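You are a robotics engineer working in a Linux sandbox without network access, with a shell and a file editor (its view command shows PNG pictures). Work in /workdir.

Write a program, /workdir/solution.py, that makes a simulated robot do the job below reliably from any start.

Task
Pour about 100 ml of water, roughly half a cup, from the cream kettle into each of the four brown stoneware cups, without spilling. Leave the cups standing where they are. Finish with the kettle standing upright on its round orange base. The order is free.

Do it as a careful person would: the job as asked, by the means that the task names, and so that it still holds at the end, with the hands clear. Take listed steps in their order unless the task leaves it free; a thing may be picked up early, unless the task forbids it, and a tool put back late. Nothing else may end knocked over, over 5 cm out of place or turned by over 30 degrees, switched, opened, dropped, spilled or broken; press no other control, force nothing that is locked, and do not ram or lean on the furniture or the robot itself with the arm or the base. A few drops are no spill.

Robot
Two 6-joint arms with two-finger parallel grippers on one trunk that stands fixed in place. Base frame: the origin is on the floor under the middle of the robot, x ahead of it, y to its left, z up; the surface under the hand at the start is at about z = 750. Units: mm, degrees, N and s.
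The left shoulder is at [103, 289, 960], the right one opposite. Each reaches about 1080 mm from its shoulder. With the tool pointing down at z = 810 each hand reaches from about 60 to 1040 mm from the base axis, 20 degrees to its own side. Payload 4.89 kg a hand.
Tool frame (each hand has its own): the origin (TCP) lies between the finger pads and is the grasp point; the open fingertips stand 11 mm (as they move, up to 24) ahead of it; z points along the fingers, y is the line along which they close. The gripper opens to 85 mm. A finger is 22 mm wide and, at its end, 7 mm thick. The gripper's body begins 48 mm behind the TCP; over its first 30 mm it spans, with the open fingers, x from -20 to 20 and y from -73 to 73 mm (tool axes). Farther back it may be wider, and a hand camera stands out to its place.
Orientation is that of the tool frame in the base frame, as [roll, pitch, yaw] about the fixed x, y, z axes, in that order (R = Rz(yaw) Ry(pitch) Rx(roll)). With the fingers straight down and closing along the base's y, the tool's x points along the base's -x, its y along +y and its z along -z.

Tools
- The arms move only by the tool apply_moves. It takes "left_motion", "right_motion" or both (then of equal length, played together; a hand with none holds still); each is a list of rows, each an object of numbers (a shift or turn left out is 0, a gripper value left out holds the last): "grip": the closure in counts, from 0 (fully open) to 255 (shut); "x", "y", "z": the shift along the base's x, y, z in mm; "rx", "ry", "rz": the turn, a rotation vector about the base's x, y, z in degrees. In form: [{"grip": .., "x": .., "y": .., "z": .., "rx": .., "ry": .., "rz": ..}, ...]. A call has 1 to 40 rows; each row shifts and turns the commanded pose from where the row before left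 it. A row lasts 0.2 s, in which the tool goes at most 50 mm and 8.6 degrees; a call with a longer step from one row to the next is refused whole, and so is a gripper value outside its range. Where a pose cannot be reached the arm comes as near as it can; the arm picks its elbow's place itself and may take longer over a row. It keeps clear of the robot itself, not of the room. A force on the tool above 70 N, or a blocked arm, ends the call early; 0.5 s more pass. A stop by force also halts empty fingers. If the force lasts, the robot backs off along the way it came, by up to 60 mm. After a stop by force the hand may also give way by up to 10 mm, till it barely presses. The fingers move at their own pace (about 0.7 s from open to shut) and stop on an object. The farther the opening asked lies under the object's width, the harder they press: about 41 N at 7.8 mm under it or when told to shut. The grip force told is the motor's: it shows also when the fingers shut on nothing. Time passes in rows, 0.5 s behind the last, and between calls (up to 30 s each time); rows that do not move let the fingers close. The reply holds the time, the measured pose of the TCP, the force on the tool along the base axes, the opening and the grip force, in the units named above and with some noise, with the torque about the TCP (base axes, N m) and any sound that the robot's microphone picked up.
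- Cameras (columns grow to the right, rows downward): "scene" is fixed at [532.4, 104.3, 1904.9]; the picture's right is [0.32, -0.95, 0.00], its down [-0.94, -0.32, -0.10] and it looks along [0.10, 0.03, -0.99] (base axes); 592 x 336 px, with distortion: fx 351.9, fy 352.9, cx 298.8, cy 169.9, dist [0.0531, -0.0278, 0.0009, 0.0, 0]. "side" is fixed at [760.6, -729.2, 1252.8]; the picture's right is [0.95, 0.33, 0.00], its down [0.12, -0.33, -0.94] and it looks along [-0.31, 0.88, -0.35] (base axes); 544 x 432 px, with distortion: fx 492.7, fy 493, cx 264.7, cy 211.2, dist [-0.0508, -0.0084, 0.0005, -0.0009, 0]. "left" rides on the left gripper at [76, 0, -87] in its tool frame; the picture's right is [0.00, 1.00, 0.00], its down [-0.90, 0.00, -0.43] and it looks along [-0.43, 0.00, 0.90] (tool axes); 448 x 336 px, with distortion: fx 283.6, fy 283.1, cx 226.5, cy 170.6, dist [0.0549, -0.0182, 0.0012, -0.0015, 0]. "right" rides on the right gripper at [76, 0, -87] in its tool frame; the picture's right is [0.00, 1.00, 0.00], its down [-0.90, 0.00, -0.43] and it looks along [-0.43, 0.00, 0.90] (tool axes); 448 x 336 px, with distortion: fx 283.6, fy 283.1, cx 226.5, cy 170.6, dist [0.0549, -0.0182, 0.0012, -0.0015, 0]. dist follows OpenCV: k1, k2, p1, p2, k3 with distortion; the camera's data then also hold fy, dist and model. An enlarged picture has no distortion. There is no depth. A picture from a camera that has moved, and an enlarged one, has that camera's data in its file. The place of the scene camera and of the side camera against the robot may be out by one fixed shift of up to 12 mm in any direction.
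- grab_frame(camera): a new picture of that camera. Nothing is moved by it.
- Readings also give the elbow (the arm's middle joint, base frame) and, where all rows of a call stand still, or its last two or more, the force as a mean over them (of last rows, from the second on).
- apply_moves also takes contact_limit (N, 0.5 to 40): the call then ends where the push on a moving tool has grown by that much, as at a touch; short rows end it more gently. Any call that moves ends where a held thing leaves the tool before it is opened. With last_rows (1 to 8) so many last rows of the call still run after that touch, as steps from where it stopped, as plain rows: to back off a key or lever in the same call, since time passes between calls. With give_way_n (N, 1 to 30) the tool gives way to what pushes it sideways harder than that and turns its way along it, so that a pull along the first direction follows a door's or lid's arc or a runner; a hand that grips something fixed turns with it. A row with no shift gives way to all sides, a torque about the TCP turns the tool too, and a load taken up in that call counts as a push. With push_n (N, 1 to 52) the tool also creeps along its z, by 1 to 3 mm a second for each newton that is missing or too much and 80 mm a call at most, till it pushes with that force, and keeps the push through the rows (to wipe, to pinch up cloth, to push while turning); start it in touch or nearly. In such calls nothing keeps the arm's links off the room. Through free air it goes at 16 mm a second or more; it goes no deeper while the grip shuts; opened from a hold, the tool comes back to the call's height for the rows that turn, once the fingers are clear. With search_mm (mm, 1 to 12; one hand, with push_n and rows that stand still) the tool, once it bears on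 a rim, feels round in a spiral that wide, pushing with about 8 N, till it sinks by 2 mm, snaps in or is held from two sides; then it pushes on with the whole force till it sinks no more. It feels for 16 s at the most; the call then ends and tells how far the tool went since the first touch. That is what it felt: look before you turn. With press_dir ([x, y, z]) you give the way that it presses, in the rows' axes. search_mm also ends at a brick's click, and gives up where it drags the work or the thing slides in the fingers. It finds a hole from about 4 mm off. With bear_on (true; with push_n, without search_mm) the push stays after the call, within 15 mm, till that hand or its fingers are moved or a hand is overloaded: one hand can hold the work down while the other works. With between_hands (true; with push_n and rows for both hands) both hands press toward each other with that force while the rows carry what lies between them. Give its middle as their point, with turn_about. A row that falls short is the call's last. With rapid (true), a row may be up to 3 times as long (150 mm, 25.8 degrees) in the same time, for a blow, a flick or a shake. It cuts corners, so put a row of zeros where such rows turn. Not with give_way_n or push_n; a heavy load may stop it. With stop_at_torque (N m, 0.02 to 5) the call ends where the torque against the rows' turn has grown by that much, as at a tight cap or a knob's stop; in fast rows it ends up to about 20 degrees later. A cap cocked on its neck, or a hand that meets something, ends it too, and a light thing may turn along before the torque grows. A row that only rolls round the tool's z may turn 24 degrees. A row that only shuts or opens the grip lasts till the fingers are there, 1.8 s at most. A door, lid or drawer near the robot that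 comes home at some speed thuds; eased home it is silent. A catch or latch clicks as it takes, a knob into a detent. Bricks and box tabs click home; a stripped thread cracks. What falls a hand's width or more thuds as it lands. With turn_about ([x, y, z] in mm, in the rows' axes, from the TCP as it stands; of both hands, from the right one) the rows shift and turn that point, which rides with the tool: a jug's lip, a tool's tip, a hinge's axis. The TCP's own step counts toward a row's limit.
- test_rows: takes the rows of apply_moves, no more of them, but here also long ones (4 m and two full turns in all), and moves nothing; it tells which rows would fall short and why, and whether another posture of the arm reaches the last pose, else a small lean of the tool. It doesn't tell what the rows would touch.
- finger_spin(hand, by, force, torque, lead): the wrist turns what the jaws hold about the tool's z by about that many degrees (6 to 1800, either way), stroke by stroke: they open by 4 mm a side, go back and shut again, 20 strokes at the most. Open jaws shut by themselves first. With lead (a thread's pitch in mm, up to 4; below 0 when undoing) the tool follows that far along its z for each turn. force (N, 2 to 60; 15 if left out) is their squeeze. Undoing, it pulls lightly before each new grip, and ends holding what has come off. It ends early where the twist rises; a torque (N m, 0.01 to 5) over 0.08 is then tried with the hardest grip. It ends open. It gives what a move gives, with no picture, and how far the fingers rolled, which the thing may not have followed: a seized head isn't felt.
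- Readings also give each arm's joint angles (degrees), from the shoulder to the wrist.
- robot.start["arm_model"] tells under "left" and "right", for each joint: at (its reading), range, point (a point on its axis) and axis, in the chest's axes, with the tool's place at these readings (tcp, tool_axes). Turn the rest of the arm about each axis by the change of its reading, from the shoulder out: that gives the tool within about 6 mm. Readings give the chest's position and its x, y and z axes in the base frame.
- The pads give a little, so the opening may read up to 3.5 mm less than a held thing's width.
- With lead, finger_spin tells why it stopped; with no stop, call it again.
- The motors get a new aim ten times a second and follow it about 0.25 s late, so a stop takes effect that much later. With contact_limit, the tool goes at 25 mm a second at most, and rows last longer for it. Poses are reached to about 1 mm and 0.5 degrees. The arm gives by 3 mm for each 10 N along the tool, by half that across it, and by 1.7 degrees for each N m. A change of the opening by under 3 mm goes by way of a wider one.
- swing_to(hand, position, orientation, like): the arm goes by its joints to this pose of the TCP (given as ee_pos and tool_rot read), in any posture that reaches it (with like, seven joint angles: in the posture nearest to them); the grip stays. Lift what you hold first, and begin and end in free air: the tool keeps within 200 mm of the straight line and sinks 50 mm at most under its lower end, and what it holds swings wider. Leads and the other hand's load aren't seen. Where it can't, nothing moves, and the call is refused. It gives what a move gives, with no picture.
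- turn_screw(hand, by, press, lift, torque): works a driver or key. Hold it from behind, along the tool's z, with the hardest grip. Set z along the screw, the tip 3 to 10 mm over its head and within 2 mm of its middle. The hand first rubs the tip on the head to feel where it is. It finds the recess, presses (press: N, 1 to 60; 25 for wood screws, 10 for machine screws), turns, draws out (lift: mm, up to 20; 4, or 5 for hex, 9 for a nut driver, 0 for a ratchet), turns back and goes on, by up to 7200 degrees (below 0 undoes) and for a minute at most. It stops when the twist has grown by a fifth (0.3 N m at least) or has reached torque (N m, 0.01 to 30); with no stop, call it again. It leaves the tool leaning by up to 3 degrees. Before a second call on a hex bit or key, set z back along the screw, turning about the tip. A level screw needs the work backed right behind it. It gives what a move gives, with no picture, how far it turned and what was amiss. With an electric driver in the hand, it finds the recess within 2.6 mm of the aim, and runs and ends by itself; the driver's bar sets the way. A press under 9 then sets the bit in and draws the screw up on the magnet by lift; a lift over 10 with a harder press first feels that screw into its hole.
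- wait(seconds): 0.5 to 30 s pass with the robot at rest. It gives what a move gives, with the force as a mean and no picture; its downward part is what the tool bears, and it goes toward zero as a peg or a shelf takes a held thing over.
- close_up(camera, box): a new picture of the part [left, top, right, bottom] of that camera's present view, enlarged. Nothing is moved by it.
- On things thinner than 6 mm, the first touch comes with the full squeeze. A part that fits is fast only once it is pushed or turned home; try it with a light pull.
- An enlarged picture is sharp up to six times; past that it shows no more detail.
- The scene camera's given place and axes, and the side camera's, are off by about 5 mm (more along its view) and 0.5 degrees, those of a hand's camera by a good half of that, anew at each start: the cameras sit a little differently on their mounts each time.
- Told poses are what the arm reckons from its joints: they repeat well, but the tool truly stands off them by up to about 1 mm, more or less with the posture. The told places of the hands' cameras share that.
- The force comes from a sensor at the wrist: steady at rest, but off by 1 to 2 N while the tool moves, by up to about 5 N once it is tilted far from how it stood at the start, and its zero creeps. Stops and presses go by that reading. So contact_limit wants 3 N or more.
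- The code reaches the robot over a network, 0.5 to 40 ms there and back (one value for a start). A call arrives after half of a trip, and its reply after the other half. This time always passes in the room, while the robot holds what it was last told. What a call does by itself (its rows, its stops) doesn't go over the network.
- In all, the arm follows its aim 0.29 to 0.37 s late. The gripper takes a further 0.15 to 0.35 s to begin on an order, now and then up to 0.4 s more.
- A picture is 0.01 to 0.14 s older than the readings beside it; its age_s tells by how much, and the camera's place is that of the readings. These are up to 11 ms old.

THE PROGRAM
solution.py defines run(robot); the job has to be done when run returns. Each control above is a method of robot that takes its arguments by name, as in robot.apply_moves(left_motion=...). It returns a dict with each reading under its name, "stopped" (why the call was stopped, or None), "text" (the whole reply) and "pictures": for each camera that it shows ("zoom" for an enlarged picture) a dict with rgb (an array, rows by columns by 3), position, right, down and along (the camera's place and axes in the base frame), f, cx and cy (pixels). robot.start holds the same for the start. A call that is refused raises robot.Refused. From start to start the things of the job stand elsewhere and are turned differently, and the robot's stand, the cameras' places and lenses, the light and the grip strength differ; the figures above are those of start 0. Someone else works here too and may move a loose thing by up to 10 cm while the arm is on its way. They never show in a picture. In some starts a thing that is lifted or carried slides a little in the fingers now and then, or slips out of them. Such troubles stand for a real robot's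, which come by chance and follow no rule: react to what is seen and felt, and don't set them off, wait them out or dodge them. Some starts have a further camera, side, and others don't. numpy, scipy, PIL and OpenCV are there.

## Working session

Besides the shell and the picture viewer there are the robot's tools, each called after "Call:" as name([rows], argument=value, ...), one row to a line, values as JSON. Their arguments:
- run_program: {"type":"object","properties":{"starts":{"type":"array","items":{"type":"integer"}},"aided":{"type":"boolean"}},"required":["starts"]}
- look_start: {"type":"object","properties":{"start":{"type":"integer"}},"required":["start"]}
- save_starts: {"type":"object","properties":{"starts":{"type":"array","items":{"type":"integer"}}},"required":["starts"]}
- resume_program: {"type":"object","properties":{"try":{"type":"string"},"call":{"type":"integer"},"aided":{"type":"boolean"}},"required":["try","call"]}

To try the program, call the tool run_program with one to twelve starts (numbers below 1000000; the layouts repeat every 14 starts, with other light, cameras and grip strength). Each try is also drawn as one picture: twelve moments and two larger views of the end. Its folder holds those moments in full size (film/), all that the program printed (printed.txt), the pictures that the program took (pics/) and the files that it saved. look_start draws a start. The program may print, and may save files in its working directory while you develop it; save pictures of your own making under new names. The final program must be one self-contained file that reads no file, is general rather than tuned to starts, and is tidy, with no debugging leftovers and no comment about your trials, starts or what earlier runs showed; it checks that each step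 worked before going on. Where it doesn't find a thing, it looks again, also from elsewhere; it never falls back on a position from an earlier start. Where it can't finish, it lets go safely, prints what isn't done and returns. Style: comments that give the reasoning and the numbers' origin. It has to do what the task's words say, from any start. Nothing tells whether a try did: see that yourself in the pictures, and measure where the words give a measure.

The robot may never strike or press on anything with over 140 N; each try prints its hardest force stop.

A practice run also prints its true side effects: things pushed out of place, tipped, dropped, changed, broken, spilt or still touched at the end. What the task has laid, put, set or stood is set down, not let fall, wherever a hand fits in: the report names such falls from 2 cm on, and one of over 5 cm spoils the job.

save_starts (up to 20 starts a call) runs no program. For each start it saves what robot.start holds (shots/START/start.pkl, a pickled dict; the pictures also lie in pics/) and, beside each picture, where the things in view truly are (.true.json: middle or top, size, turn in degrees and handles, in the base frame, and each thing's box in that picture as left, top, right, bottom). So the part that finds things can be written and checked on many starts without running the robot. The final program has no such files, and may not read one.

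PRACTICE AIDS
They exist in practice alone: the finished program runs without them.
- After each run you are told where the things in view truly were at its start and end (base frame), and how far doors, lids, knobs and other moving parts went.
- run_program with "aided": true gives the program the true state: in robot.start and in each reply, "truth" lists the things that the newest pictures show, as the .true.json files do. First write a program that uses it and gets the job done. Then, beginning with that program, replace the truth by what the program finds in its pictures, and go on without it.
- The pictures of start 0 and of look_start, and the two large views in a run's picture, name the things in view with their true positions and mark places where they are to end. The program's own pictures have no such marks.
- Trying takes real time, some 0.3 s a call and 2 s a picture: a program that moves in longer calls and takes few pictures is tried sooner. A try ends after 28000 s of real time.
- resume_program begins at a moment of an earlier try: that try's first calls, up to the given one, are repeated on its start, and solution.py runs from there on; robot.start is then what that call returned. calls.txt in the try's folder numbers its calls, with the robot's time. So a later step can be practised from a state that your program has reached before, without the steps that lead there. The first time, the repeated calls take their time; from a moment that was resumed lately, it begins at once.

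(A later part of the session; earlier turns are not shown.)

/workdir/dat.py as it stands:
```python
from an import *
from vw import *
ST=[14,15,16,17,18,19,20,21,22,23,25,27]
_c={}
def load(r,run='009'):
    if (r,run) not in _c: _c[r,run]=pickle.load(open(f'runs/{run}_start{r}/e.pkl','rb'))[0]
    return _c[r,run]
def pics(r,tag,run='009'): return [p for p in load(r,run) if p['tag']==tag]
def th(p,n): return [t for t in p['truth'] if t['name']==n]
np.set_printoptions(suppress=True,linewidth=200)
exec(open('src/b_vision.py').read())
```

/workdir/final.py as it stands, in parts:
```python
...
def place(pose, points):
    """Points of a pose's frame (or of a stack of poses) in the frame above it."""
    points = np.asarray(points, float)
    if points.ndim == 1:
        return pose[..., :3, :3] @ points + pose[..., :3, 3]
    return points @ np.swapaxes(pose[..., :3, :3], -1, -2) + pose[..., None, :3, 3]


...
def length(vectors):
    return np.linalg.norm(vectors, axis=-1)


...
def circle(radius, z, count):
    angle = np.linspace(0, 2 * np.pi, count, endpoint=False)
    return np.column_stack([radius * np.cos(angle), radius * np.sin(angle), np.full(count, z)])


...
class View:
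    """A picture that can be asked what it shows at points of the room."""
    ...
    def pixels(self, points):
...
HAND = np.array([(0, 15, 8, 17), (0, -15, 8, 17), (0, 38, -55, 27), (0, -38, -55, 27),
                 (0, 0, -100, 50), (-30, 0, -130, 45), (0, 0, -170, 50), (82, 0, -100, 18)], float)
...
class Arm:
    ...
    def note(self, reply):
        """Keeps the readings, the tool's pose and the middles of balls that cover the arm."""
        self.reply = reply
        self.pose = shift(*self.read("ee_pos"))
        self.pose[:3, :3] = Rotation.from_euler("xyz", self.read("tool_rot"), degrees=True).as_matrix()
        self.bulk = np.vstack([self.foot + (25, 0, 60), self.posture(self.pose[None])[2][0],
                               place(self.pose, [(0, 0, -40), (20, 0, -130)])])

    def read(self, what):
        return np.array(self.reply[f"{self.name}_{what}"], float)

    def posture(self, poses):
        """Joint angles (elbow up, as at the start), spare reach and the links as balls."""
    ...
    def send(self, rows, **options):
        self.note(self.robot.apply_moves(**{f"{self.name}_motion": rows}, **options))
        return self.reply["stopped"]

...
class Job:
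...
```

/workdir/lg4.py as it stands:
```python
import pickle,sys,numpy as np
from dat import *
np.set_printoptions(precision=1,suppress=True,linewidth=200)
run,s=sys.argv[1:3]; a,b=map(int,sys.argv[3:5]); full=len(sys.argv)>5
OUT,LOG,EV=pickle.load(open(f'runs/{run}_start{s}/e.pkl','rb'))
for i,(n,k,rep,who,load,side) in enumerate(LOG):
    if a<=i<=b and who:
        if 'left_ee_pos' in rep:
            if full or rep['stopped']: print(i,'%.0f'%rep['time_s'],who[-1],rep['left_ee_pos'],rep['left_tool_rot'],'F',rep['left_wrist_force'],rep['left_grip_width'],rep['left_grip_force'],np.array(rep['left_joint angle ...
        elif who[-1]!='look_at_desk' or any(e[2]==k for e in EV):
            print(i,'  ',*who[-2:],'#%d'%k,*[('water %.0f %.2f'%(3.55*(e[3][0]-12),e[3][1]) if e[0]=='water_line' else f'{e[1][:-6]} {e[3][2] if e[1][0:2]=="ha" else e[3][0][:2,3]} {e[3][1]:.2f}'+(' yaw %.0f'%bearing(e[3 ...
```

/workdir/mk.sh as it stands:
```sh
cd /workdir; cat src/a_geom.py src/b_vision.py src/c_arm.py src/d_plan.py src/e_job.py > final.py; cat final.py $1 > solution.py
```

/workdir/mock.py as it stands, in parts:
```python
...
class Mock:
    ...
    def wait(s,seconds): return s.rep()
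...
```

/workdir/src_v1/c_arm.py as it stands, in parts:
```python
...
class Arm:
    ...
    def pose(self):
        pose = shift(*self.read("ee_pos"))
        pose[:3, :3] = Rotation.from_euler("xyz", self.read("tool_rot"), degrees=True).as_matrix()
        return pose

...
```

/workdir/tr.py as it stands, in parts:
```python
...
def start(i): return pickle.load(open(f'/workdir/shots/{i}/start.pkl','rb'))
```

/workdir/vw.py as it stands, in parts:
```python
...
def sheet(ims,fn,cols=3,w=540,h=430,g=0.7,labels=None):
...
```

View /workdir/runs/019_start39/film.png

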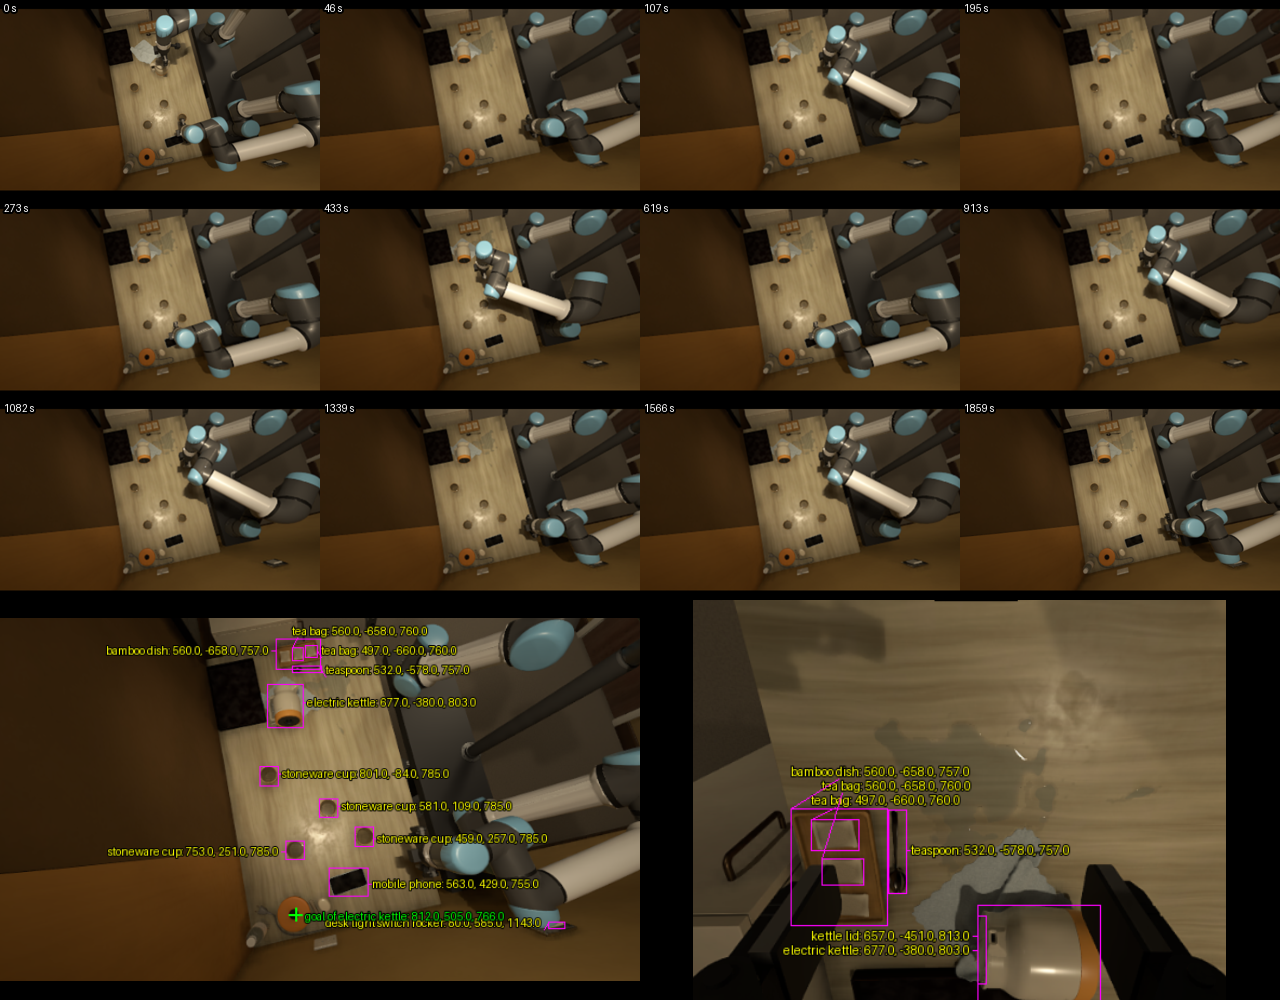

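```bash
cd /workdir && sed -n 12,21p runs/019_start39/calls.txt; cat > src/x_t.py <<'EOF'


import pickle
def run(robot):
    j=Job(robot); a=j.left; L=[]
    def say(i):
        r=a.reply; k=[t for t in r['truth'] if t['name']=='electric kettle']; L.append(r)
        print(i,r['time_s'],r['left_ee_pos'][2],r['left_wrist_force'],r['left_grip_width'],r['left_grip_force'],[(t['centre'],t['yaw'],t['tilt']) for t in k],r['stopped'],[t for t in r['text'].splitlines() if 'sound' in t or 'thud' in t])
    for i in range(18):
        a.send([{'z':7}]); say(i)
        if a.read('grip_width')<5: break
    for i in range(2): a.note(robot.wait(seconds=.5)); say('w')
EOF
sh mk.sh src/x_t.py; python lg4.py 019 42 100 135 1 | cut -c1-200; python lg4.py 019 49 118 132 1 | cut -c1-200
```

```text
12 13.1 s apply_moves
13 16.8 s apply_moves
14 16.8 s grab_frame
15 19.4 s apply_moves
16 23.6 s apply_moves
17 23.6 s grab_frame
18 27.7 s apply_moves
19 29.3 s apply_moves
20 33.2 s apply_moves
21 34.2 s wait
100    fill pour #40 cup [589.2 323.8] 0.64
101    pour look_at_load #41 handle [0.  2.2 4.  0.9] 0.85 yaw -24
102 204 tip [456.6, 364.2, 969.6] [117.4, 32.6, -160.1] F [2.1, 2.5, -10.7] 14.5 43.1 [ 18  13   0 115  86 148  83] 
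103 213 tip [497.1, 345.2, 989.0] [103.3, 17.6, -165.7] F [2.1, 2.0, -9.7] 14.5 42.5 [ 19  25   0  97  57 148  87] 
104 215 tip [497.2, 345.2, 989.0] [103.3, 17.6, -165.7] F [1.8, 2.1, -9.6] 14.5 43.3 [ 19  25   0  97  57 148  87] 
105 218 tip [456.5, 364.6, 970.1] [117.4, 32.3, -159.8] F [2.0, 2.3, -9.4] 14.5 42.8 [ 18  13   0 115  85 148  83] 
106 220 pour [449.8, 369.4, 1073.5] [121.1, 36.1, -158.1] F [2.1, 2.9, -9.7] 14.5 43.4 [ 18   3   0 110  75 148  82] 
107    hold look_at_load #42 handle [-0.2 -2.5  3.   0.4] 0.81 yaw -26
108 223 look_past_kettle [603.1, 192.2, 992.6] [178.9, 50.1, -120.6] F [1.6, 1.3, -8.9] 14.5 43.1 [ 28  21   0 102 124 140  87] 
109    fill look_past_kettle #43 rim [588.5 322.8] 0.99 water 95 0.90
110    hold look_at_load #44 handle [0.2 2.8 4.5 0.6] 0.81 yaw -30
111 226 look_past_kettle [708.9, 330.8, 993.9] [-179.3, 50.4, -149.5] F [1.5, 0.5, -9.8] 14.8 42.5 [  6  21   0 114 180 116  25] 
112    seat look_past_kettle #45 base [813.  504.8] 0.78
113 227 recover [708.6, 330.3, 994.4] [-178.8, 50.1, -149.1] F [1.8, 0.4, -8.9] 14.8 43.0 [  5  21   0 114 180 116  25] 
114 228 recover [708.7, 330.2, 995.2] [179.7, 54.2, -150.4] F [2.0, 0.7, -9.1] 14.8 43.1 [  6  23   0 115 186 119  23] 
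115 229 recover [708.8, 330.0, 995.5] [179.7, 54.2, -150.4] F [1.5, 1.2, -9.5] 14.8 42.9 [  6  23   0 115 186 119  23] 
116 231 rest [708.8, 330.0, 995.4] [179.7, 54.2, -150.4] F [1.4, 1.1, -9.6] 14.8 43.0 [  6  23   0 115 186 119  23] 
117 235 rest [283.5, 275.2, 995.4] [179.6, 54.2, -60.6] F [1.2, 1.6, -9.5] 14.8 42.9 [ 27   2   0 114  67 116 159] 
125    tour look_at_desk #53 corner [871.2 599.2] 0.55 base [811.5 506.5] 0.97 cup [816.  315.2] 0.92 cup [715.2 203.5] 0.86 cup [602.8 117.5] 0.84 cup [589.2 323.2] 0.79
126    hold look_at_load #54 handle [-0.2 12.5 13.   2. ] 0.82 yaw 31
127 241 set_down [366.5, -10.9, 1001.5] [178.1, 63.8, -124.7] F [1.8, 1.1, -9.7] 14.8 42.7 [ 61  28   0  86  70 142 140] 
128    touch_down look_at_load #55 handle [ 1.2 10.5 13.   2. ] 0.81 yaw -32
129 242 touch_down [369.0, -8.9, 1002.4] [-174.7, 62.3, -116.4] F [2.3, 0.9, -9.6] 14.8 42.6 [ 60  27   0  87  72 142 142] 
130 250 touch_down [369.2, -9.6, 864.4] [-175.2, 63.4, -116.7] F [1.6, 1.2, -8.6] 14.8 42.9 [ 60  38   0  93  87 142 143] STOP
131 252 withdraw [369.3, -9.5, 864.5] [-175.9, 62.8, -117.3] F [2.0, 0.9, 0.2] 31.3 0.1 [ 60  37   0  93  88 142 142] 
132 253 withdraw [361.0, -22.1, 872.0] [-176.0, 62.8, -117.4] F [2.6, 2.0, -0.9] 31.3 0.1 [ 62  38   0  91  85 141 143] 
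133 254 recover [361.1, -22.1, 872.0] [-175.9, 62.8, -117.4] F [2.5, 1.8, -0.8] 31.3 0.0 [ 62  38   0  91  85 141 143] 
134 255 recover [361.1, -22.1, 872.0] [-175.9, 62.8, -117.4] F [2.6, 1.9, -0.7] 31.3 0.1 [ 62  38   0  91  85 141 143] 
135 256 rest [361.1, -22.1, 872.0] [-175.9, 62.8, -117.4] F [2.7, 1.3, -0.6] 31.3 0.1 [ 62  38   0  91  85 141 143] 
118 254 touch_down [432.2, -129.7, 863.5] [-177.3, 60.5, 151.0] F [-3.5, -0.5, -8.1] 14.7 42.3 [ 50  43   0 119 222 106  10] STOP
119 255 withdraw [432.4, -129.8, 863.7] [-177.4, 60.5, 151.0] F [-3.7, 0.2, -0.7] 31.3 0.0 [ 50  43   0 119 222 105  10] 
120 258 withdraw [391.7, -104.9, 891.2] [-177.4, 60.5, 150.9] F [-3.7, 0.1, -0.8] 31.3 0.1 [ 52  37   0 126 222 107  12] 
121 260 withdraw [391.5, -105.0, 961.1] [-177.4, 60.5, 150.9] F [-3.5, 0.0, -1.4] 31.3 0.1 [ 52  26   0 126 211 107  12] 
122 261 take [391.6, -105.0, 961.2] [-177.4, 60.5, 150.9] F [-3.3, -0.2, -1.1] 31.3 0.0 [ 52  26   0 126 211 107  12] 
123 263 look_down_on_kettle [395.7, -199.7, 1007.5] [179.9, 14.8, 149.8] F [-0.5, 0.0, -0.6] 31.3 0.0 [ 53  24   0  86 123  96  22] 
124    take look_down_on_kettle #47 lid [ 395.5 -220.5] 0.86 heading [ 395.5 -220.5] 0.70 yaw -124
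125 266 take [396.2, -132.2, 961.4] [-179.8, 49.9, 146.5] F [-2.8, -0.4, -1.0] 31.3 0.0 [ 52  22   0 120 191 104  12] 
126 270 take [407.4, -116.1, 890.9] [180.0, 50.3, 146.9] F [-3.0, 0.4, -0.8] 31.3 0.2 [ 50  31   0 123 204 103  11] 
127    hold take #48 handle [-0.5 -0.8] 0.82 yaw -124
128 274 take [443.5, -136.0, 856.2] [-179.9, 50.0, 146.6] F [-3.5, 0.8, -0.8] 31.3 0.0 [ 48  38   0 117 205 101  10] 
129 276 take [444.0, -136.2, 856.1] [179.8, 50.0, 146.0] F [-2.0, -2.1, -0.9] 14.7 42.1 [ 48  38   0 117 205 101   9] 
130 279 take [443.6, -136.0, 991.3] [179.6, 49.7, 145.9] F [-3.4, 0.3, -10.6] 14.7 42.6 [ 48  21   0 115 185 101   9] 
131    hold look_at_load #49 handle [1.5 0.  1.2 0.3] 0.88 yaw -125
132 282 look_past_kettle [373.0, 59.1, 993.5] [179.9, 49.7, -165.1] F [-1.5, -0.3, -11.6] 14.7 43.4 [ 54   5   0 129 157 135  59] 
```

Call:
resume_program(try="019_start39", call=19, aided=true)

```text
start 39: the program ran to its end; ended at 43 s after 14 calls; force stops 0; side effects: none; picture: runs/020_start39/film.png
truly, at the start (base frame, mm): electric kettle middle [550.0, -219.0, 824.0], turned -2.0 degrees; stoneware cup middle [753.0, 251.0, 785.0], turned 58.0 degrees; stoneware cup middle [801.0, -84.0, 785.0], turned -179.0 degrees; stoneware cup middle [459.0, 257.0, 785.0], turned -68.0 degrees; stoneware cup middle [581.0, 109.0, 785.0], turned 128.0 degrees; kettle base top [812.0, 505.0, 766.0], turned -90.0 degrees; kettle lid middle [533.0, -218.0, 896.0], turned to 0.0 degrees (shut 0.0, open 80.0); kettle lid button middle [605.0, -221.0, 898.0], slid to -0.0 (shut 0.0, open 3.0); mobile phone middle [563.0, 429.0, 755.0], turned -84.0 degrees; earbud case lid middle [682.0, 496.0, 770.0], turned to -0.0 degrees (shut 0.0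, open 100.0); kettle switch middle [611.0, -221.0, 765.0], turned to -0.0 degrees (shut 0.0, open 14.0); earbud case middle [682.0, 496.0, 757.0], turned -66.0 degrees; lipstick middle [724.0, 503.0, 755.0], turned -74.0 degrees
truly, at the end (base frame, mm): electric kettle middle [613.0, -245.0, 824.0], turned 15.0 degrees; stoneware cup middle [753.0, 251.0, 785.0], turned 58.0 degrees; stoneware cup middle [801.0, -84.0, 785.0], turned -179.0 degrees; stoneware cup middle [459.0, 257.0, 785.0], turned -68.0 degrees; stoneware cup middle [581.0, 109.0, 785.0], turned 128.0 degrees; kettle base top [812.0, 505.0, 766.0], turned -90.0 degrees; kettle lid button middle [667.0, -230.0, 898.0], slid to -0.0 (shut 0.0, open 3.0); kettle lid middle [597.0, -249.0, 897.0], turned to 0.0 degrees (shut 0.0, open 80.0); kettle switch middle [673.0, -229.0, 766.0], turned to 0.0 degrees (shut 0.0, open 14.0); cleaning cloth middle [646.0, -411.0, 755.0], its own corners [[497.0, -362.0, 751.0], [633.0, -545.0, 751.0], [775.0, -464.0, 775.0], [648.0, -291.0, 767.0]], 66% lying open; tea bag middle [497.0, -660.0, 760.0]; teaspoon middle [532.0, -578.0, 757.0], turned -2.0 degrees; leather tray middle [884.0, -511.0, 761.0], turned -89.0 degrees; tea bag middle [560.0, -658.0, 760.0]; bamboo dish middle [560.0, -658.0, 757.0], turned -89.0 degrees
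truly, parts that move: kettle lid turns from 0 (shut) to 80 (open) degrees: 0 at the start, 0 to 0 on the way, 0 at the end; kettle lid button slides from 0 (shut) to 3 (open) mm: -0 at the start, -0 to -0 on the way, -0 at the end; earbud case lid turns from 0 (shut) to 100 (open) degrees: -0 at the start, -0 to -0 on the way, -0 at the end; kettle switch turns from 0 (shut) to 14 (open) degrees: -0 at the start, -0 to -0 on the way, 0 at the end; desk light switch rocker turns from -7 (shut) to 7 (open) degrees: 7 at the start, 7 to 7 on the way, 7 at the end
0 30.2 859.3 [-0.8, -0.2, -9.0] 14.8 37.8 [([550.0, -219.0, 826.0], -2.0, 2)] None []
1 31.0 866.8 [-0.8, 0.2, -12.4] 14.8 38.1 [([552.0, -215.0, 831.0], -5.0, 3)] None []
2 32.4 874.4 [0.5, -0.3, -12.0] 19.3 36.2 [([554.0, -216.0, 829.0], -7.0, 4)] None []
3 33.5 883.4 [-0.6, 0.3, -12.5] 18.5 37.3 [([554.0, -212.0, 839.0], -8.0, 5)] None []
4 34.4 890.6 [-0.5, 0.7, -12.5] 18.5 37.7 [([554.0, -212.0, 846.0], -8.0, 5)] None []
5 35.2 897.8 [-0.6, 0.3, -12.3] 18.5 37.7 [([554.0, -213.0, 853.0], -8.0, 5)] None []
6 36.4 904.3 [-0.4, 0.6, -12.2] 15.7 38.1 [([552.0, -220.0, 858.0], -4.0, 12)] None []
7 37.4 914.2 [2.0, 0.8, -7.1] 29.7 20.3 [([569.0, -220.0, 845.0], -5.0, 22)] None []
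8 38.3 918.1 [-0.8, -0.1, -11.9] 19.6 38.0 [([562.0, -245.0, 854.0], 14.0, 20)] None []
9 39.1 925.3 [-0.3, 0.0, -12.3] 19.6 38.2 [([561.0, -245.0, 862.0], 14.0, 19)] None []
10 40.1 935.9 [-3.5, 1.8, 1.7] 7.6 18.9 [([580.0, -267.0, 851.0], 32.0, 33)] None []
11 40.8 938.2 [-0.3, 0.7, 0.6] 0.0 27.6 [([596.0, -254.0, 841.0], 20.0, 17)] stopped in row 1 (left hand): the held thing left the tool; the commanded pose is now the measured one []
w 41.8 937.7 [-0.5, 0.4, 0.9] 0.0 27.4 [([613.0, -245.0, 824.0], 15.0, 0)] None []
w 42.8 937.7 [-0.4, 0.4, 0.7] 0.0 27.7 [([613.0, -245.0, 824.0], 15.0, 0)] None []
```

```bash
cd /workdir && python - <<'EOF'
import pickle,glob,numpy as np
for d in sorted(glob.glob('runs/019_start*')):
    OUT,LOG,EV=pickle.load(open(d+'/e.pkl','rb'))
    print(d[5:],[(e[2],e[3][0][:2,3].round().astype(int).tolist(),round(float(e[3][1]),2)) for e in EV if e[1]=='corner_score'][:6])
EOF
python lg4.py 019 49 132 226 | cut -c1-200; python lg4.py 019 48 0 226 1 | grep -B6 -m2 recover | tail -9| cut -c1-200
```

```text
019_start39 [(4, [997, 597], 0.95), (13, [997, 597], 0.95), (37, [997, 597], 0.95), (61, [997, 597], 0.95), (85, [997, 597], 0.95), (109, [997, 597], 0.95)]
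019_start41 [(6, [996, 597], 0.95)]
019_start42 [(7, [871, 599], 0.55), (53, [871, 599], 0.55), (63, [871, 599], 0.56), (75, [871, 599], 0.56)]
019_start43 [(7, [1049, 604], 0.97)]
019_start44 [(6, [998, 600], 0.92)]
019_start45 [(3, [999, 757], 0.89)]
019_start46 [(7, [995, 599], 0.89)]
019_start47 [(5, [1046, 599], 0.95)]
019_start48 [(8, [1055, 604], 0.77), (54, [1055, 604], 0.77)]
019_start49 [(7, [870, 596], 0.54), (60, [997, 597], 0.54), (70, [830, 596], 0.55), (82, [832, 596], 0.54)]
019_start50 [(7, [1000, 600], 0.95)]
019_start51 [(5, [997, 600], 0.96)]
133    fill look_past_kettle #50 rim [455.2 159.2] 0.95 water 99 0.99
134    hold look_at_load #51 handle [0.5 0.2 1.2 0.8] 0.82 yaw -76
136    seat look_past_kettle #52 base [817.2 507.2] 0.77
149    tour look_at_desk #60 corner [997.2 597. ] 0.54 base [814. 504.] 0.97 cup [760.2 303.2] 0.92 cup [627.  265.5] 0.91 cup [456.8 160. ] 0.87 cup [654.2 109. ] 0.88
150    hold look_at_load #61 handle [ 1.  -2.2  2.  -0.5] 0.81 yaw -0
152    touch_down look_at_load #62 handle [ 0.5 -2.2  2.   0. ] 0.75 yaw -30
154 312 touch_down [316.7, 3.2, 857.6] [-178.5, 52.2, -117.8] F [0.2, 0.3, -8.6] 14.5 43.0 [ 62  31   0 102  98 132 137] STOP
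168    tour look_at_desk #70 corner [829.8 595.8] 0.55 base [814. 504.] 0.97 lid [404.  -19.8] 0.95 heading [404.  -19.8] 0.87 yaw -52 cup [760.2 303.2] 0.93 cup [627.  265.5] 0.91 cup [456.8 160. ] 0
171    take look_down_on_kettle #71 lid [398.8 -17.2] 0.91 heading [398.8 -17.2] 0.52 yaw -52
174    hold take #72 handle [-0.2  1. ] 0.70 yaw -52
178    hold look_at_load #73 handle [-3.   2.5  1.   0.3] 0.78 yaw -51
180    seat look_past_kettle #74 base [816.8 508.5] 0.80
193    tour look_at_desk #82 corner [831.8 596.2] 0.54 base [814. 504.] 0.97 cup [760.2 303.2] 0.92 cup [627.  265.5] 0.91 cup [456.8 159.5] 0.87 cup [654.5 108.8] 0.87
194    hold look_at_load #83 handle [1.  1.5 0.  1.3] 0.81 yaw 151
196    touch_down look_at_load #84 handle [-0.5  1.  -0.2  0.3] 0.81 yaw 120
198 380 touch_down [440.2, -66.0, 856.0] [178.1, 50.7, -152.4] F [-0.5, 0.0, -9.2] 14.5 42.2 [ 57  36   0 104 144 141  84] STOP
204    take look_down_on_kettle #85 lid [396.5  23.5] 0.92 heading [396.5  23.5] 0.58 yaw 120
207    hold take #86 handle [-0.8  2.8] 0.71 yaw 120
211    hold look_at_load #87 handle [ 2.8  2.2 -0.2  0. ] 0.81 yaw 120
213    seat look_past_kettle #88 base [817.  505.8] 0.77
218    touch_down look_at_load #89 handle [ 1.  -0.5  0.   1. ] 0.85 yaw -91
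220 437 touch_down [454.5, -6.4, 856.3] [-178.0, 50.1, -176.8] F [-2.3, 0.0, -8.5] 14.7 43.2 [ 48  34   0 125 197 125  37] STOP
0 1 recover [451.1, 332.5, 1127.8] [-180.0, 0.0, -180.0] F [0.3, 0.2, -0.2] 85.1 0.1 [ -7 -16   0 106  90  90  -7] 
1 2 recover [451.1, 332.5, 1127.8] [-180.0, 0.0, -180.0] F [0.3, 0.0, -0.3] 85.1 0.0 [ -7 -16   0 106  90  90  -7] Traceback (most recent call last):
  File "/workdir/lg4.py", line 9, in <module>
    if full or rep['stopped']: print(i,'%.0f'%rep['time_s'],who[-1],rep['left_ee_pos'],rep['left_tool_rot'],'F',rep['left_wrist_force'],rep['left_grip_width'],rep['left_grip_force'],np.array(rep['left_joint angles']).round().astype(int),'STOP' if rep['stopped'] else '')
                               ~~~~~^^^^^^^^^^^^^^^^^^^^^^^^^^^^^^^^^^^^^^^^^^^^^^^^^^^^^^^^^^^^^^^^^^^^^^^^^^^^^^^^^^^^^^^^^^^^^^^^^^^^^^^^^^^^^^^^^^^^^^^^^^^^^^^^^^^^^^^^^^^^^^^^^^^^^^^^^^^^^^^^^^^^^^^^^^^^^^^^^^^^^^^^^^^^^^^^^^^^^^^^^^^^^^^^^^^^^^^^^^^^^^^^^^^^^^^^^^
BrokenPipeError: [Errno 32] Broken pipe
```

```bash
cd /workdir && cat > ov.py <<'EOF'
import pickle,sys,glob; from final import *; from vw import sheet
def overview(d,which=0):
    OUT,LOG,EV=pickle.load(open(d+'/e.pkl','rb'))
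    e=[e for e in EV if e[1]=='corner_score' and OUT[e[2]]['cam']=='scene'][which]; k=e[2]; a=k
    while a>0 and OUT[a-1]['tag']=='look_at_desk': a-=1
    tiles=OUT[a:k+1]
    import json
    fr=json.load(open(sorted(glob.glob(d+'/pics/*scene.json'))[0])) if glob.glob(d+'/pics/*scene.json') else None
    return tiles,e,fr
def top(tiles):
    x,y=np.mgrid[1200:300:-2,800:-500:-2]; P=np.stack([x,y,np.full(x.shape,750)],-1).astype(float); im=np.zeros(x.shape+(3,),np.uint8)
    for t in tiles:
        v=View(t,0); cv2.remap(t['rgb'],v.pixels(P),None,cv2.INTER_LINEAR,im,cv2.BORDER_TRANSPARENT)
    return im
if __name__=='__main__':
    ims=[]
    for s in sys.argv[2:]:
        tiles,e,fr=overview(f'runs/{sys.argv[1]}_start{s}'); print(s,tiles[0]['position']); im=top(tiles); c=e[3][0]
        cv2.circle(im,(int((800-c[1,3])/2),int((1200-c[0,3])/2)),4,(255,0,0),-1); ims.append(im)
    sheet(ims,'/tmp/a.png',cols=3,w=650,h=450,g=.65,labels=sys.argv[2:])
EOF
python ov.py 019 42 49 45 48 43 41
```

```text
42 [ 832.5  108.3 1877. ]
49 [ 696.1  153.6 1853.2]
45 [ 743.7  353.7 1857.9]
48 [ 673.2  333.5 1848.8]
43 [ 851.6  186.2 1828.1]
41 [ 691.5  195.7 1835.7]
```

View /tmp/a.png

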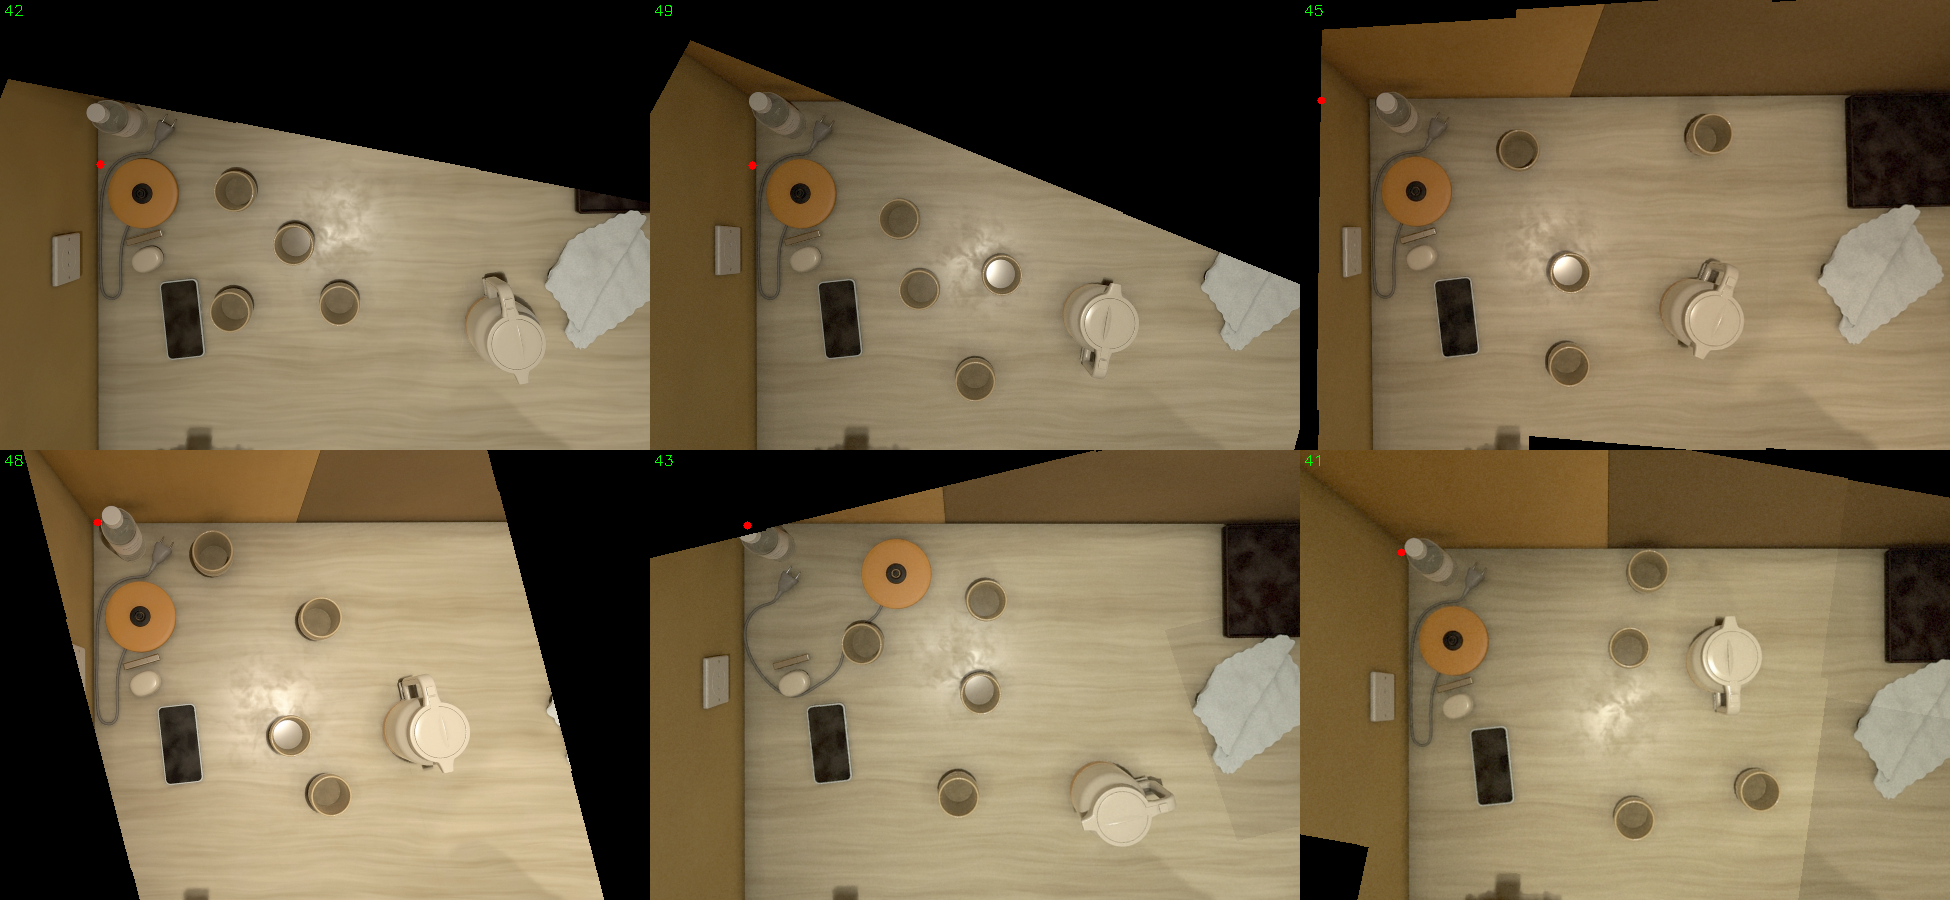

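```bash
cd /workdir && python lg4.py 019 48 4 226 1 > /tmp/l.txt; grep -B7 -m1 ' recover ' /tmp/l.txt | cut -c1-170; python - <<'EOF'
import pickle; from final import *
np.set_printoptions(precision=0,suppress=True,linewidth=200)
class R: pass
r=R(); r.start=pickle.load(open('shots/0/start.pkl','rb'))
for s,i in ((42,132),(42,176),(49,156)):
    OUT,LOG,EV=pickle.load(open(f'runs/019_start{s}/e.pkl','rb')); j=Job(r); rep=LOG[i][2]; j.left.note(rep); j.right.note(rep)
    P=j.left.pose[None]; B=np.hstack([place(P,HAND[:,:3]),j.left.posture(P)[2]])[0]; D=length(B[:,None]-j.right.bulk[None]); a,b=np.unravel_index(D.argmin(),D.shape)
    print(s,D.min(),a,b,B[a],j.right.bulk[b],rep['right_joint angles'],rep['right_elbow'],rep['left_joint angles']); print(B[-5:].tolist().__repr__()[:0],B[-4:].ravel())
print(j.right.bulk); print(r.start['arm_model']['right'])
EOF
```

```text
108 224 pour [434.3, 258.6, 968.4] [119.5, 31.3, 167.5] F [0.1, 0.9, -9.4] 14.5 34.9 [ 35   8   0 129 124 154  50] 
109    pour look_at_load #45 handle [1.  5.5 6.5 1.6] 0.81 yaw -60
110 226 tip [431.6, 255.0, 972.2] [116.7, 33.4, 161.1] F [0.7, 0.4, -9.5] 14.5 34.4 [ 37   8   0 133 136 158  43] 
111 234 tip [439.3, 242.0, 972.3] [111.5, 28.0, 158.6] F [-0.3, 0.3, -9.3] 14.5 34.9 [ 38  11   0 128 121 160  48] 
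112 236 tip [439.3, 242.0, 972.3] [111.5, 28.0, 158.6] F [-0.2, 0.5, -9.2] 14.5 34.9 [ 38  11   0 128 121 160  48] 
113 238 tip [431.9, 254.3, 972.4] [116.4, 32.9, 161.0] F [0.4, 0.3, -9.4] 14.5 34.9 [ 37   8   0 133 134 158  43] 
114 241 pour [429.8, 265.5, 1072.6] [123.5, 34.0, 169.4] F [0.8, 0.5, -9.6] 14.5 35.0 [ 34  -5   0 124 112 153  46] 
115 242 recover [429.9, 265.6, 1072.8] [123.5, 34.0, 169.4] F [0.5, 0.5, -9.7] 14.5 34.4 [ 34  -5   0 124 112 153  46] 
42 257.89156144483536 12 0 [ 240. -216.  989.] [  85. -420. 1020.] [-41.5, -36.0, 0.0, 121.9, 85.9, 90.0, -41.6] [-122.0, -249.1, 1304.1] [61.5, 37.7, 0.0, 90.9, 84.7, 140.7, 143.2]
 [ 257.   57. 1174.  331.  -78. 1052.  208. -132. 1062.  240. -216.  989.]
42 263.2606717050833 12 0 [ 219. -195.  989.] [  85. -420. 1020.] [-41.5, -36.0, 0.0, 121.9, 86.0, 90.0, -41.6] [-122.0, -249.1, 1304.0] [62.1, 38.8, 0.0, 101.2, 134.7, 153.1, 95.1]
 [ 243.   73. 1141.  302.  -38.  991.  177.  -87.  993.  219. -195.  989.]
49 259.1272570881562 12 0 [ 208. -192. 1034.] [  85. -420. 1020.] [-41.6, -35.9, 0.0, 121.8, 85.9, 89.9, -41.5] [-122.1, -249.0, 1304.0] [63.2, 30.7, 0.0, 97.6, 93.0, 130.6, 137.6]
 [ 227.   89. 1204.  296.  -49. 1083.  171.  -98. 1092.  208. -192. 1034.]
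[[  85. -420. 1020.]
 [-126. -254. 1304.]
 [  20. -384. 1318.]
 [ 166. -514. 1332.]
 [ 244. -404. 1332.]
 [ 330. -480. 1347.]
 [ 330. -480. 1130.]
 [ 310. -480. 1220.]]
{'at': [30.51, 9.26, 0.0, 84.16, 93.34, 89.96, 30.63], 'range': [[-170.0, 170.0], [-95.0, 112.0], [0.0, 0.0], [2.0, 164.0], [-66.0, 273.0], [-170.0, 170.0], [-175.0, 175.0]], 'point': [[60.0, -420.0, 0.0], [-10.1, -301.1, 0.0], [-10.1, -301.1, 0.0], [115.4, -379.2, 419.5], [452.5, -180.6, 396.1], [388.0, -71.2, 396.1], [474.0, -20.4, 296.0]], 'axis': [[0.0, 0.0, 1.0], [-0.5077, 0.8615, 0.0], [0.0, 0.0, 0.0], [-0.5077, 0.8615, 0.0], [0.5077, -0.8615, 0.0], [-0.8615, -0.5077, 0.0014], [-0.0015, -0.0002, -1.0]], 'slides': [False, False, False, False, False, False, False], 'tcp': [473.8, -20.4, 153.9], 'tool_axes': [[-1.0, 0.0021, 0.0015], [0.0021, 1.0, -0.0002], [-0.0015, -0.0002, -1.0]]}
```

Call:
save_starts(starts=[200,201,202,203,204,205,206,207,208,209,210,211,212,213,214,215,216,217,218,219])

```text
shots/200: start.pkl, pics/000_scene.true.json, pics/000_right.true.json, pics/000_left.true.json, pics/000_side.true.json
shots/201: start.pkl, pics/000_scene.true.json, pics/000_right.true.json, pics/000_left.true.json, pics/000_side.true.json
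shots/202: start.pkl, pics/000_scene.true.json, pics/000_right.true.json, pics/000_left.true.json, pics/000_side.true.json
shots/203: start.pkl, pics/000_scene.true.json, pics/000_right.true.json, pics/000_left.true.json, pics/000_side.true.json
shots/204: start.pkl, pics/000_scene.true.json, pics/000_right.true.json, pics/000_left.true.json, pics/000_side.true.json
shots/205: start.pkl, pics/000_scene.true.json, pics/000_right.true.json, pics/000_left.true.json, pics/000_side.true.json
shots/206: start.pkl, pics/000_scene.true.json, pics/000_right.true.json, pics/000_left.true.json, pics/000_side.true.json
shots/207: start.pkl, pics/000_scene.true.json, pics/000_right.true.json, pics/000_left.true.json, pics/000_side.true.json
shots/208: start.pkl, pics/000_scene.true.json, pics/000_right.true.json, pics/000_left.true.json, pics/000_side.true.json
shots/209: start.pkl, pics/000_scene.true.json, pics/000_right.true.json, pics/000_left.true.json, pics/000_side.true.json
shots/210: start.pkl, pics/000_scene.true.json, pics/000_right.true.json, pics/000_left.true.json, pics/000_side.true.json
shots/211: start.pkl, pics/000_scene.true.json, pics/000_right.true.json, pics/000_left.true.json, pics/000_side.true.json
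shots/212: start.pkl, pics/000_scene.true.json, pics/000_right.true.json, pics/000_left.true.json, pics/000_side.true.json
shots/213: start.pkl, pics/000_scene.true.json, pics/000_right.true.json, pics/000_left.true.json, pics/000_side.true.json
shots/214: start.pkl, pics/000_scene.true.json, pics/000_right.true.json, pics/000_left.true.json, pics/000_side.true.json
shots/215: start.pkl, pics/000_scene.true.json, pics/000_right.true.json, pics/000_left.true.json, pics/000_side.true.json
shots/216: start.pkl, pics/000_scene.true.json, pics/000_right.true.json, pics/000_left.true.json, pics/000_side.true.json
shots/217: start.pkl, pics/000_scene.true.json, pics/000_right.true.json, pics/000_left.true.json, pics/000_side.true.json
shots/218: start.pkl, pics/000_scene.true.json, pics/000_right.true.json, pics/000_left.true.json, pics/000_side.true.json
shots/219: start.pkl, pics/000_scene.true.json, pics/000_right.true.json, pics/000_left.true.json, pics/000_side.true.json
```

```bash
cd /workdir && cat > oor.py <<'EOF'
import pickle,glob,sys
for f in sorted(sum([glob.glob(f'runs/{r}_start*/e.pkl') for r in sys.argv[1:]],[])):
    OUT,LOG,EV=pickle.load(open(f,'rb'))
    for i,l in enumerate(LOG):
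        if l[0]=='apply_moves':
            for t in l[2]['text'].splitlines():
                if 'reach' in t or 'short' in t: print(f[5:16],i,l[3][-1:],[round(x) for x in l[2]['left_joint angles']],t[t.find('('):][:160])
EOF
python oor.py 010 011 012 015 016 019; python - <<'EOF'
import pickle
OUT,LOG,EV=pickle.load(open('runs/019_start48/e.pkl','rb'))
for i in (111,112): print([t for t in LOG[i][2]['text'].splitlines() if not t.startswith(('left_','right_','chest'))])
EOF
python lg4.py 019 48 100 108 1 | cut -c1-170;python lg4.py 019 48 116 150 1 | cut -c1-150
```

```text
015_start35 138 ['touch_down'] [66, 34, 0, 88, 114, 152, 103] (row 6: the arm would meet the other arm; short by 4.0 mm and 0.0 degrees)
019_start42 132 ['withdraw'] [62, 38, 0, 91, 85, 141, 143] (row 4: the arm would meet the other arm; short by 6.0 mm and 0.0 degrees)
019_start42 176 ['withdraw'] [62, 39, 0, 101, 135, 153, 95] (row 5: the arm would meet the other arm; short by 7.0 mm and 0.0 degrees)
019_start49 156 ['withdraw'] [63, 31, 0, 98, 93, 131, 138] (row 5: the arm would meet the other arm; short by 3.0 mm and 0.0 degrees)
['time_s: 234.3', "left joints allow a turn about the tool's z of: [140.0, 0.0]"]
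['time_s: 236.4', "left joints allow a turn about the tool's z of: [140.0, 0.0]"]
100    hold take #42 handle [-0.5 -0.2] 0.83 yaw -152
101 206 take [477.7, 16.7, 856.2] [180.0, 50.2, 117.9] F [-0.2, 0.1, 1.2] 31.3 0.0 [ 17  30   0 136 206  57 -33] 
102 208 take [477.4, 16.6, 856.2] [-179.7, 50.2, 118.1] F [-1.5, -0.6, 1.2] 14.5 34.5 [ 17  30   0 136 206  57 -33] 
103 211 take [477.9, 16.8, 992.1] [180.0, 49.7, 117.7] F [-0.3, 0.0, -9.8] 14.7 35.0 [ 17   7   0 132 179  57 -33] 
104    hold look_at_load #43 handle [-0.2  2.8  1.   0.8] 0.84 yaw -153
105 214 look_past_kettle [388.5, 133.0, 993.4] [179.9, 49.7, 149.8] F [0.8, 0.5, -8.9] 14.7 35.3 [ 18 -14   0 153 189  80  -8] 
106    fill look_past_kettle #44 rim [518.1 145.6] 0.95 water 53 0.24
107 218 pour [429.3, 264.3, 1073.1] [123.3, 34.0, 168.9] F [0.0, 0.5, -9.7] 14.5 35.1 [ 35  -5   0 124 113 153  46] 
108 224 pour [434.3, 258.6, 968.4] [119.5, 31.3, 167.5] F [0.1, 0.9, -9.4] 14.5 34.9 [ 35   8   0 129 124 154  50] 
116 245 recover [409.8, 287.9, 997.2] [178.8, 56.5, -147.6] F [1.0, 0.5, -9.0] 14.7 35.1 [ 27  -6   0 149 178 137  44] 
117 246 recover [409.6, 287.5, 996.8] [178.8, 56.5, -147.6] F [1.2, 1.1, -9.3] 14.7 34.9 [ 27  -6   0 149 179 137  44] 
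118 247 rest [409.6, 287.5, 996.8] [178.8, 56.5, -147.6] F [1.1, 1.1, -8.9] 14.7 34.8 [ 27  -6   0 149 179 137  44] 
119 251 rest [283.4, 272.4, 997.7] [-179.5, 56.0, -60.3] F [-1.1, 0.0, -9.9] 14.7 34.5 [ 28   3   0 113  65 117 160] 
128    tour look_at_desk #54 corner [1054.8  604. ] 0.77 base [864.5 509.8] 0.96 cup [977.8 364.8] 0.80 cup [518.8 142.5] 0.78 cup [853.  161.2] 0.76 
129    hold look_at_load #55 handle [2.  8.  8.  2.3] 0.79 yaw 29
130 258 set_down [366.0, -55.7, 998.0] [-179.8, 58.9, -91.4] F [-0.2, 0.9, -10.4] 14.7 34.5 [ 56  43   0  58  47 120 160] 
131    touch_down look_at_load #56 handle [3.2 7.8 7.5 3. ] 0.82 yaw -2
132 259 touch_down [365.7, -55.0, 998.1] [-174.2, 56.9, -85.2] F [-0.3, 0.4, -10.2] 14.7 34.3 [ 56  41   0  59  49 120 162] 
133 268 touch_down [365.2, -54.9, 860.9] [-173.8, 57.3, -84.3] F [-0.5, 1.0, -8.4] 14.7 34.5 [ 56  48   0  68  64 120 163] STOP
134 269 withdraw [365.3, -55.0, 861.1] [-174.1, 57.3, -84.7] F [-0.2, 0.4, 0.3] 31.5 0.1 [ 56  48   0  68  64 120 162] 
135 271 withdraw [364.3, -100.8, 890.6] [-174.1, 57.3, -84.7] F [-0.4, 1.1, -0.2] 31.5 0.1 [ 58  53   0  55  55 118 164] 
136 273 withdraw [364.4, -100.6, 960.3] [-174.1, 57.3, -84.7] F [-0.2, 0.5, 0.0] 31.5 0.1 [ 58  50   0  50  47 118 164] 
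137 274 take [364.5, -100.6, 960.1] [-174.1, 57.3, -84.7] F [-0.4, 0.4, -0.2] 31.5 0.1 [ 58  50   0  50  47 118 164] 
138 280 look_down_on_kettle [444.5, -27.6, 1008.3] [180.0, 15.3, 90.1] F [-0.1, 0.3, -0.5] 31.5 0.1 [ 31   9   0 104 121  77 -58] 
139    take look_down_on_kettle #57 lid [462.  -38.8] 0.82 heading [462.  -38.8] 0.75 yaw 2
140 283 take [386.5, 7.0, 962.3] [179.9, 49.8, 92.0] F [-1.1, 0.1, 0.3] 31.5 0.0 [ 16   3   0 137 160  43 -64] 
141 287 take [366.6, 5.4, 891.4] [180.0, 49.7, 92.0] F [-1.3, -0.1, 1.0] 31.5 0.2 [ 17  14   0 142 177  44 -62] 
142    hold take #58 handle [0. 2.] 0.82 yaw 2
143 291 take [365.4, -33.3, 855.7] [179.9, 50.2, 91.9] F [-1.5, 0.3, 0.8] 31.5 0.1 [ 22  25   0 139 191  46 -55] 
144 292 take [365.7, -33.3, 855.8] [179.6, 50.2, 91.6] F [0.6, 0.3, 1.6] 14.7 34.5 [ 22  25   0 139 191  46 -55] 
145 296 take [365.1, -33.1, 991.3] [-179.5, 50.1, 92.4] F [-1.0, -0.4, -10.2] 16.8 34.9 [ 22   2   0 134 162  46 -55] 
146    hold look_at_load #59 handle [-0.8 14.  13.8  2.5] 0.80 yaw 1
147 298 set_down [365.5, -17.4, 1002.2] [179.5, 63.8, 92.8] F [-1.4, -0.4, -9.9] 16.3 34.3 [ 16   6   0 141 180  32 -53] 
148    touch_down look_at_load #60 handle [ 1.2  9.8 14.2  4.8] 0.72 yaw 4
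149 300 touch_down [365.7, -21.8, 1002.0] [169.1, 63.8, 79.4] F [-1.6, -0.4, -9.3] 16.3 35.1 [ 16   7   0 140 178  31 -60] 
150 309 touch_down [365.3, -20.8, 861.0] [168.0, 64.2, 78.4] F [-1.8, -0.6, -5.7] 15.2 34.9 [ 16  36   0 142 210  30 -60] STOP
```

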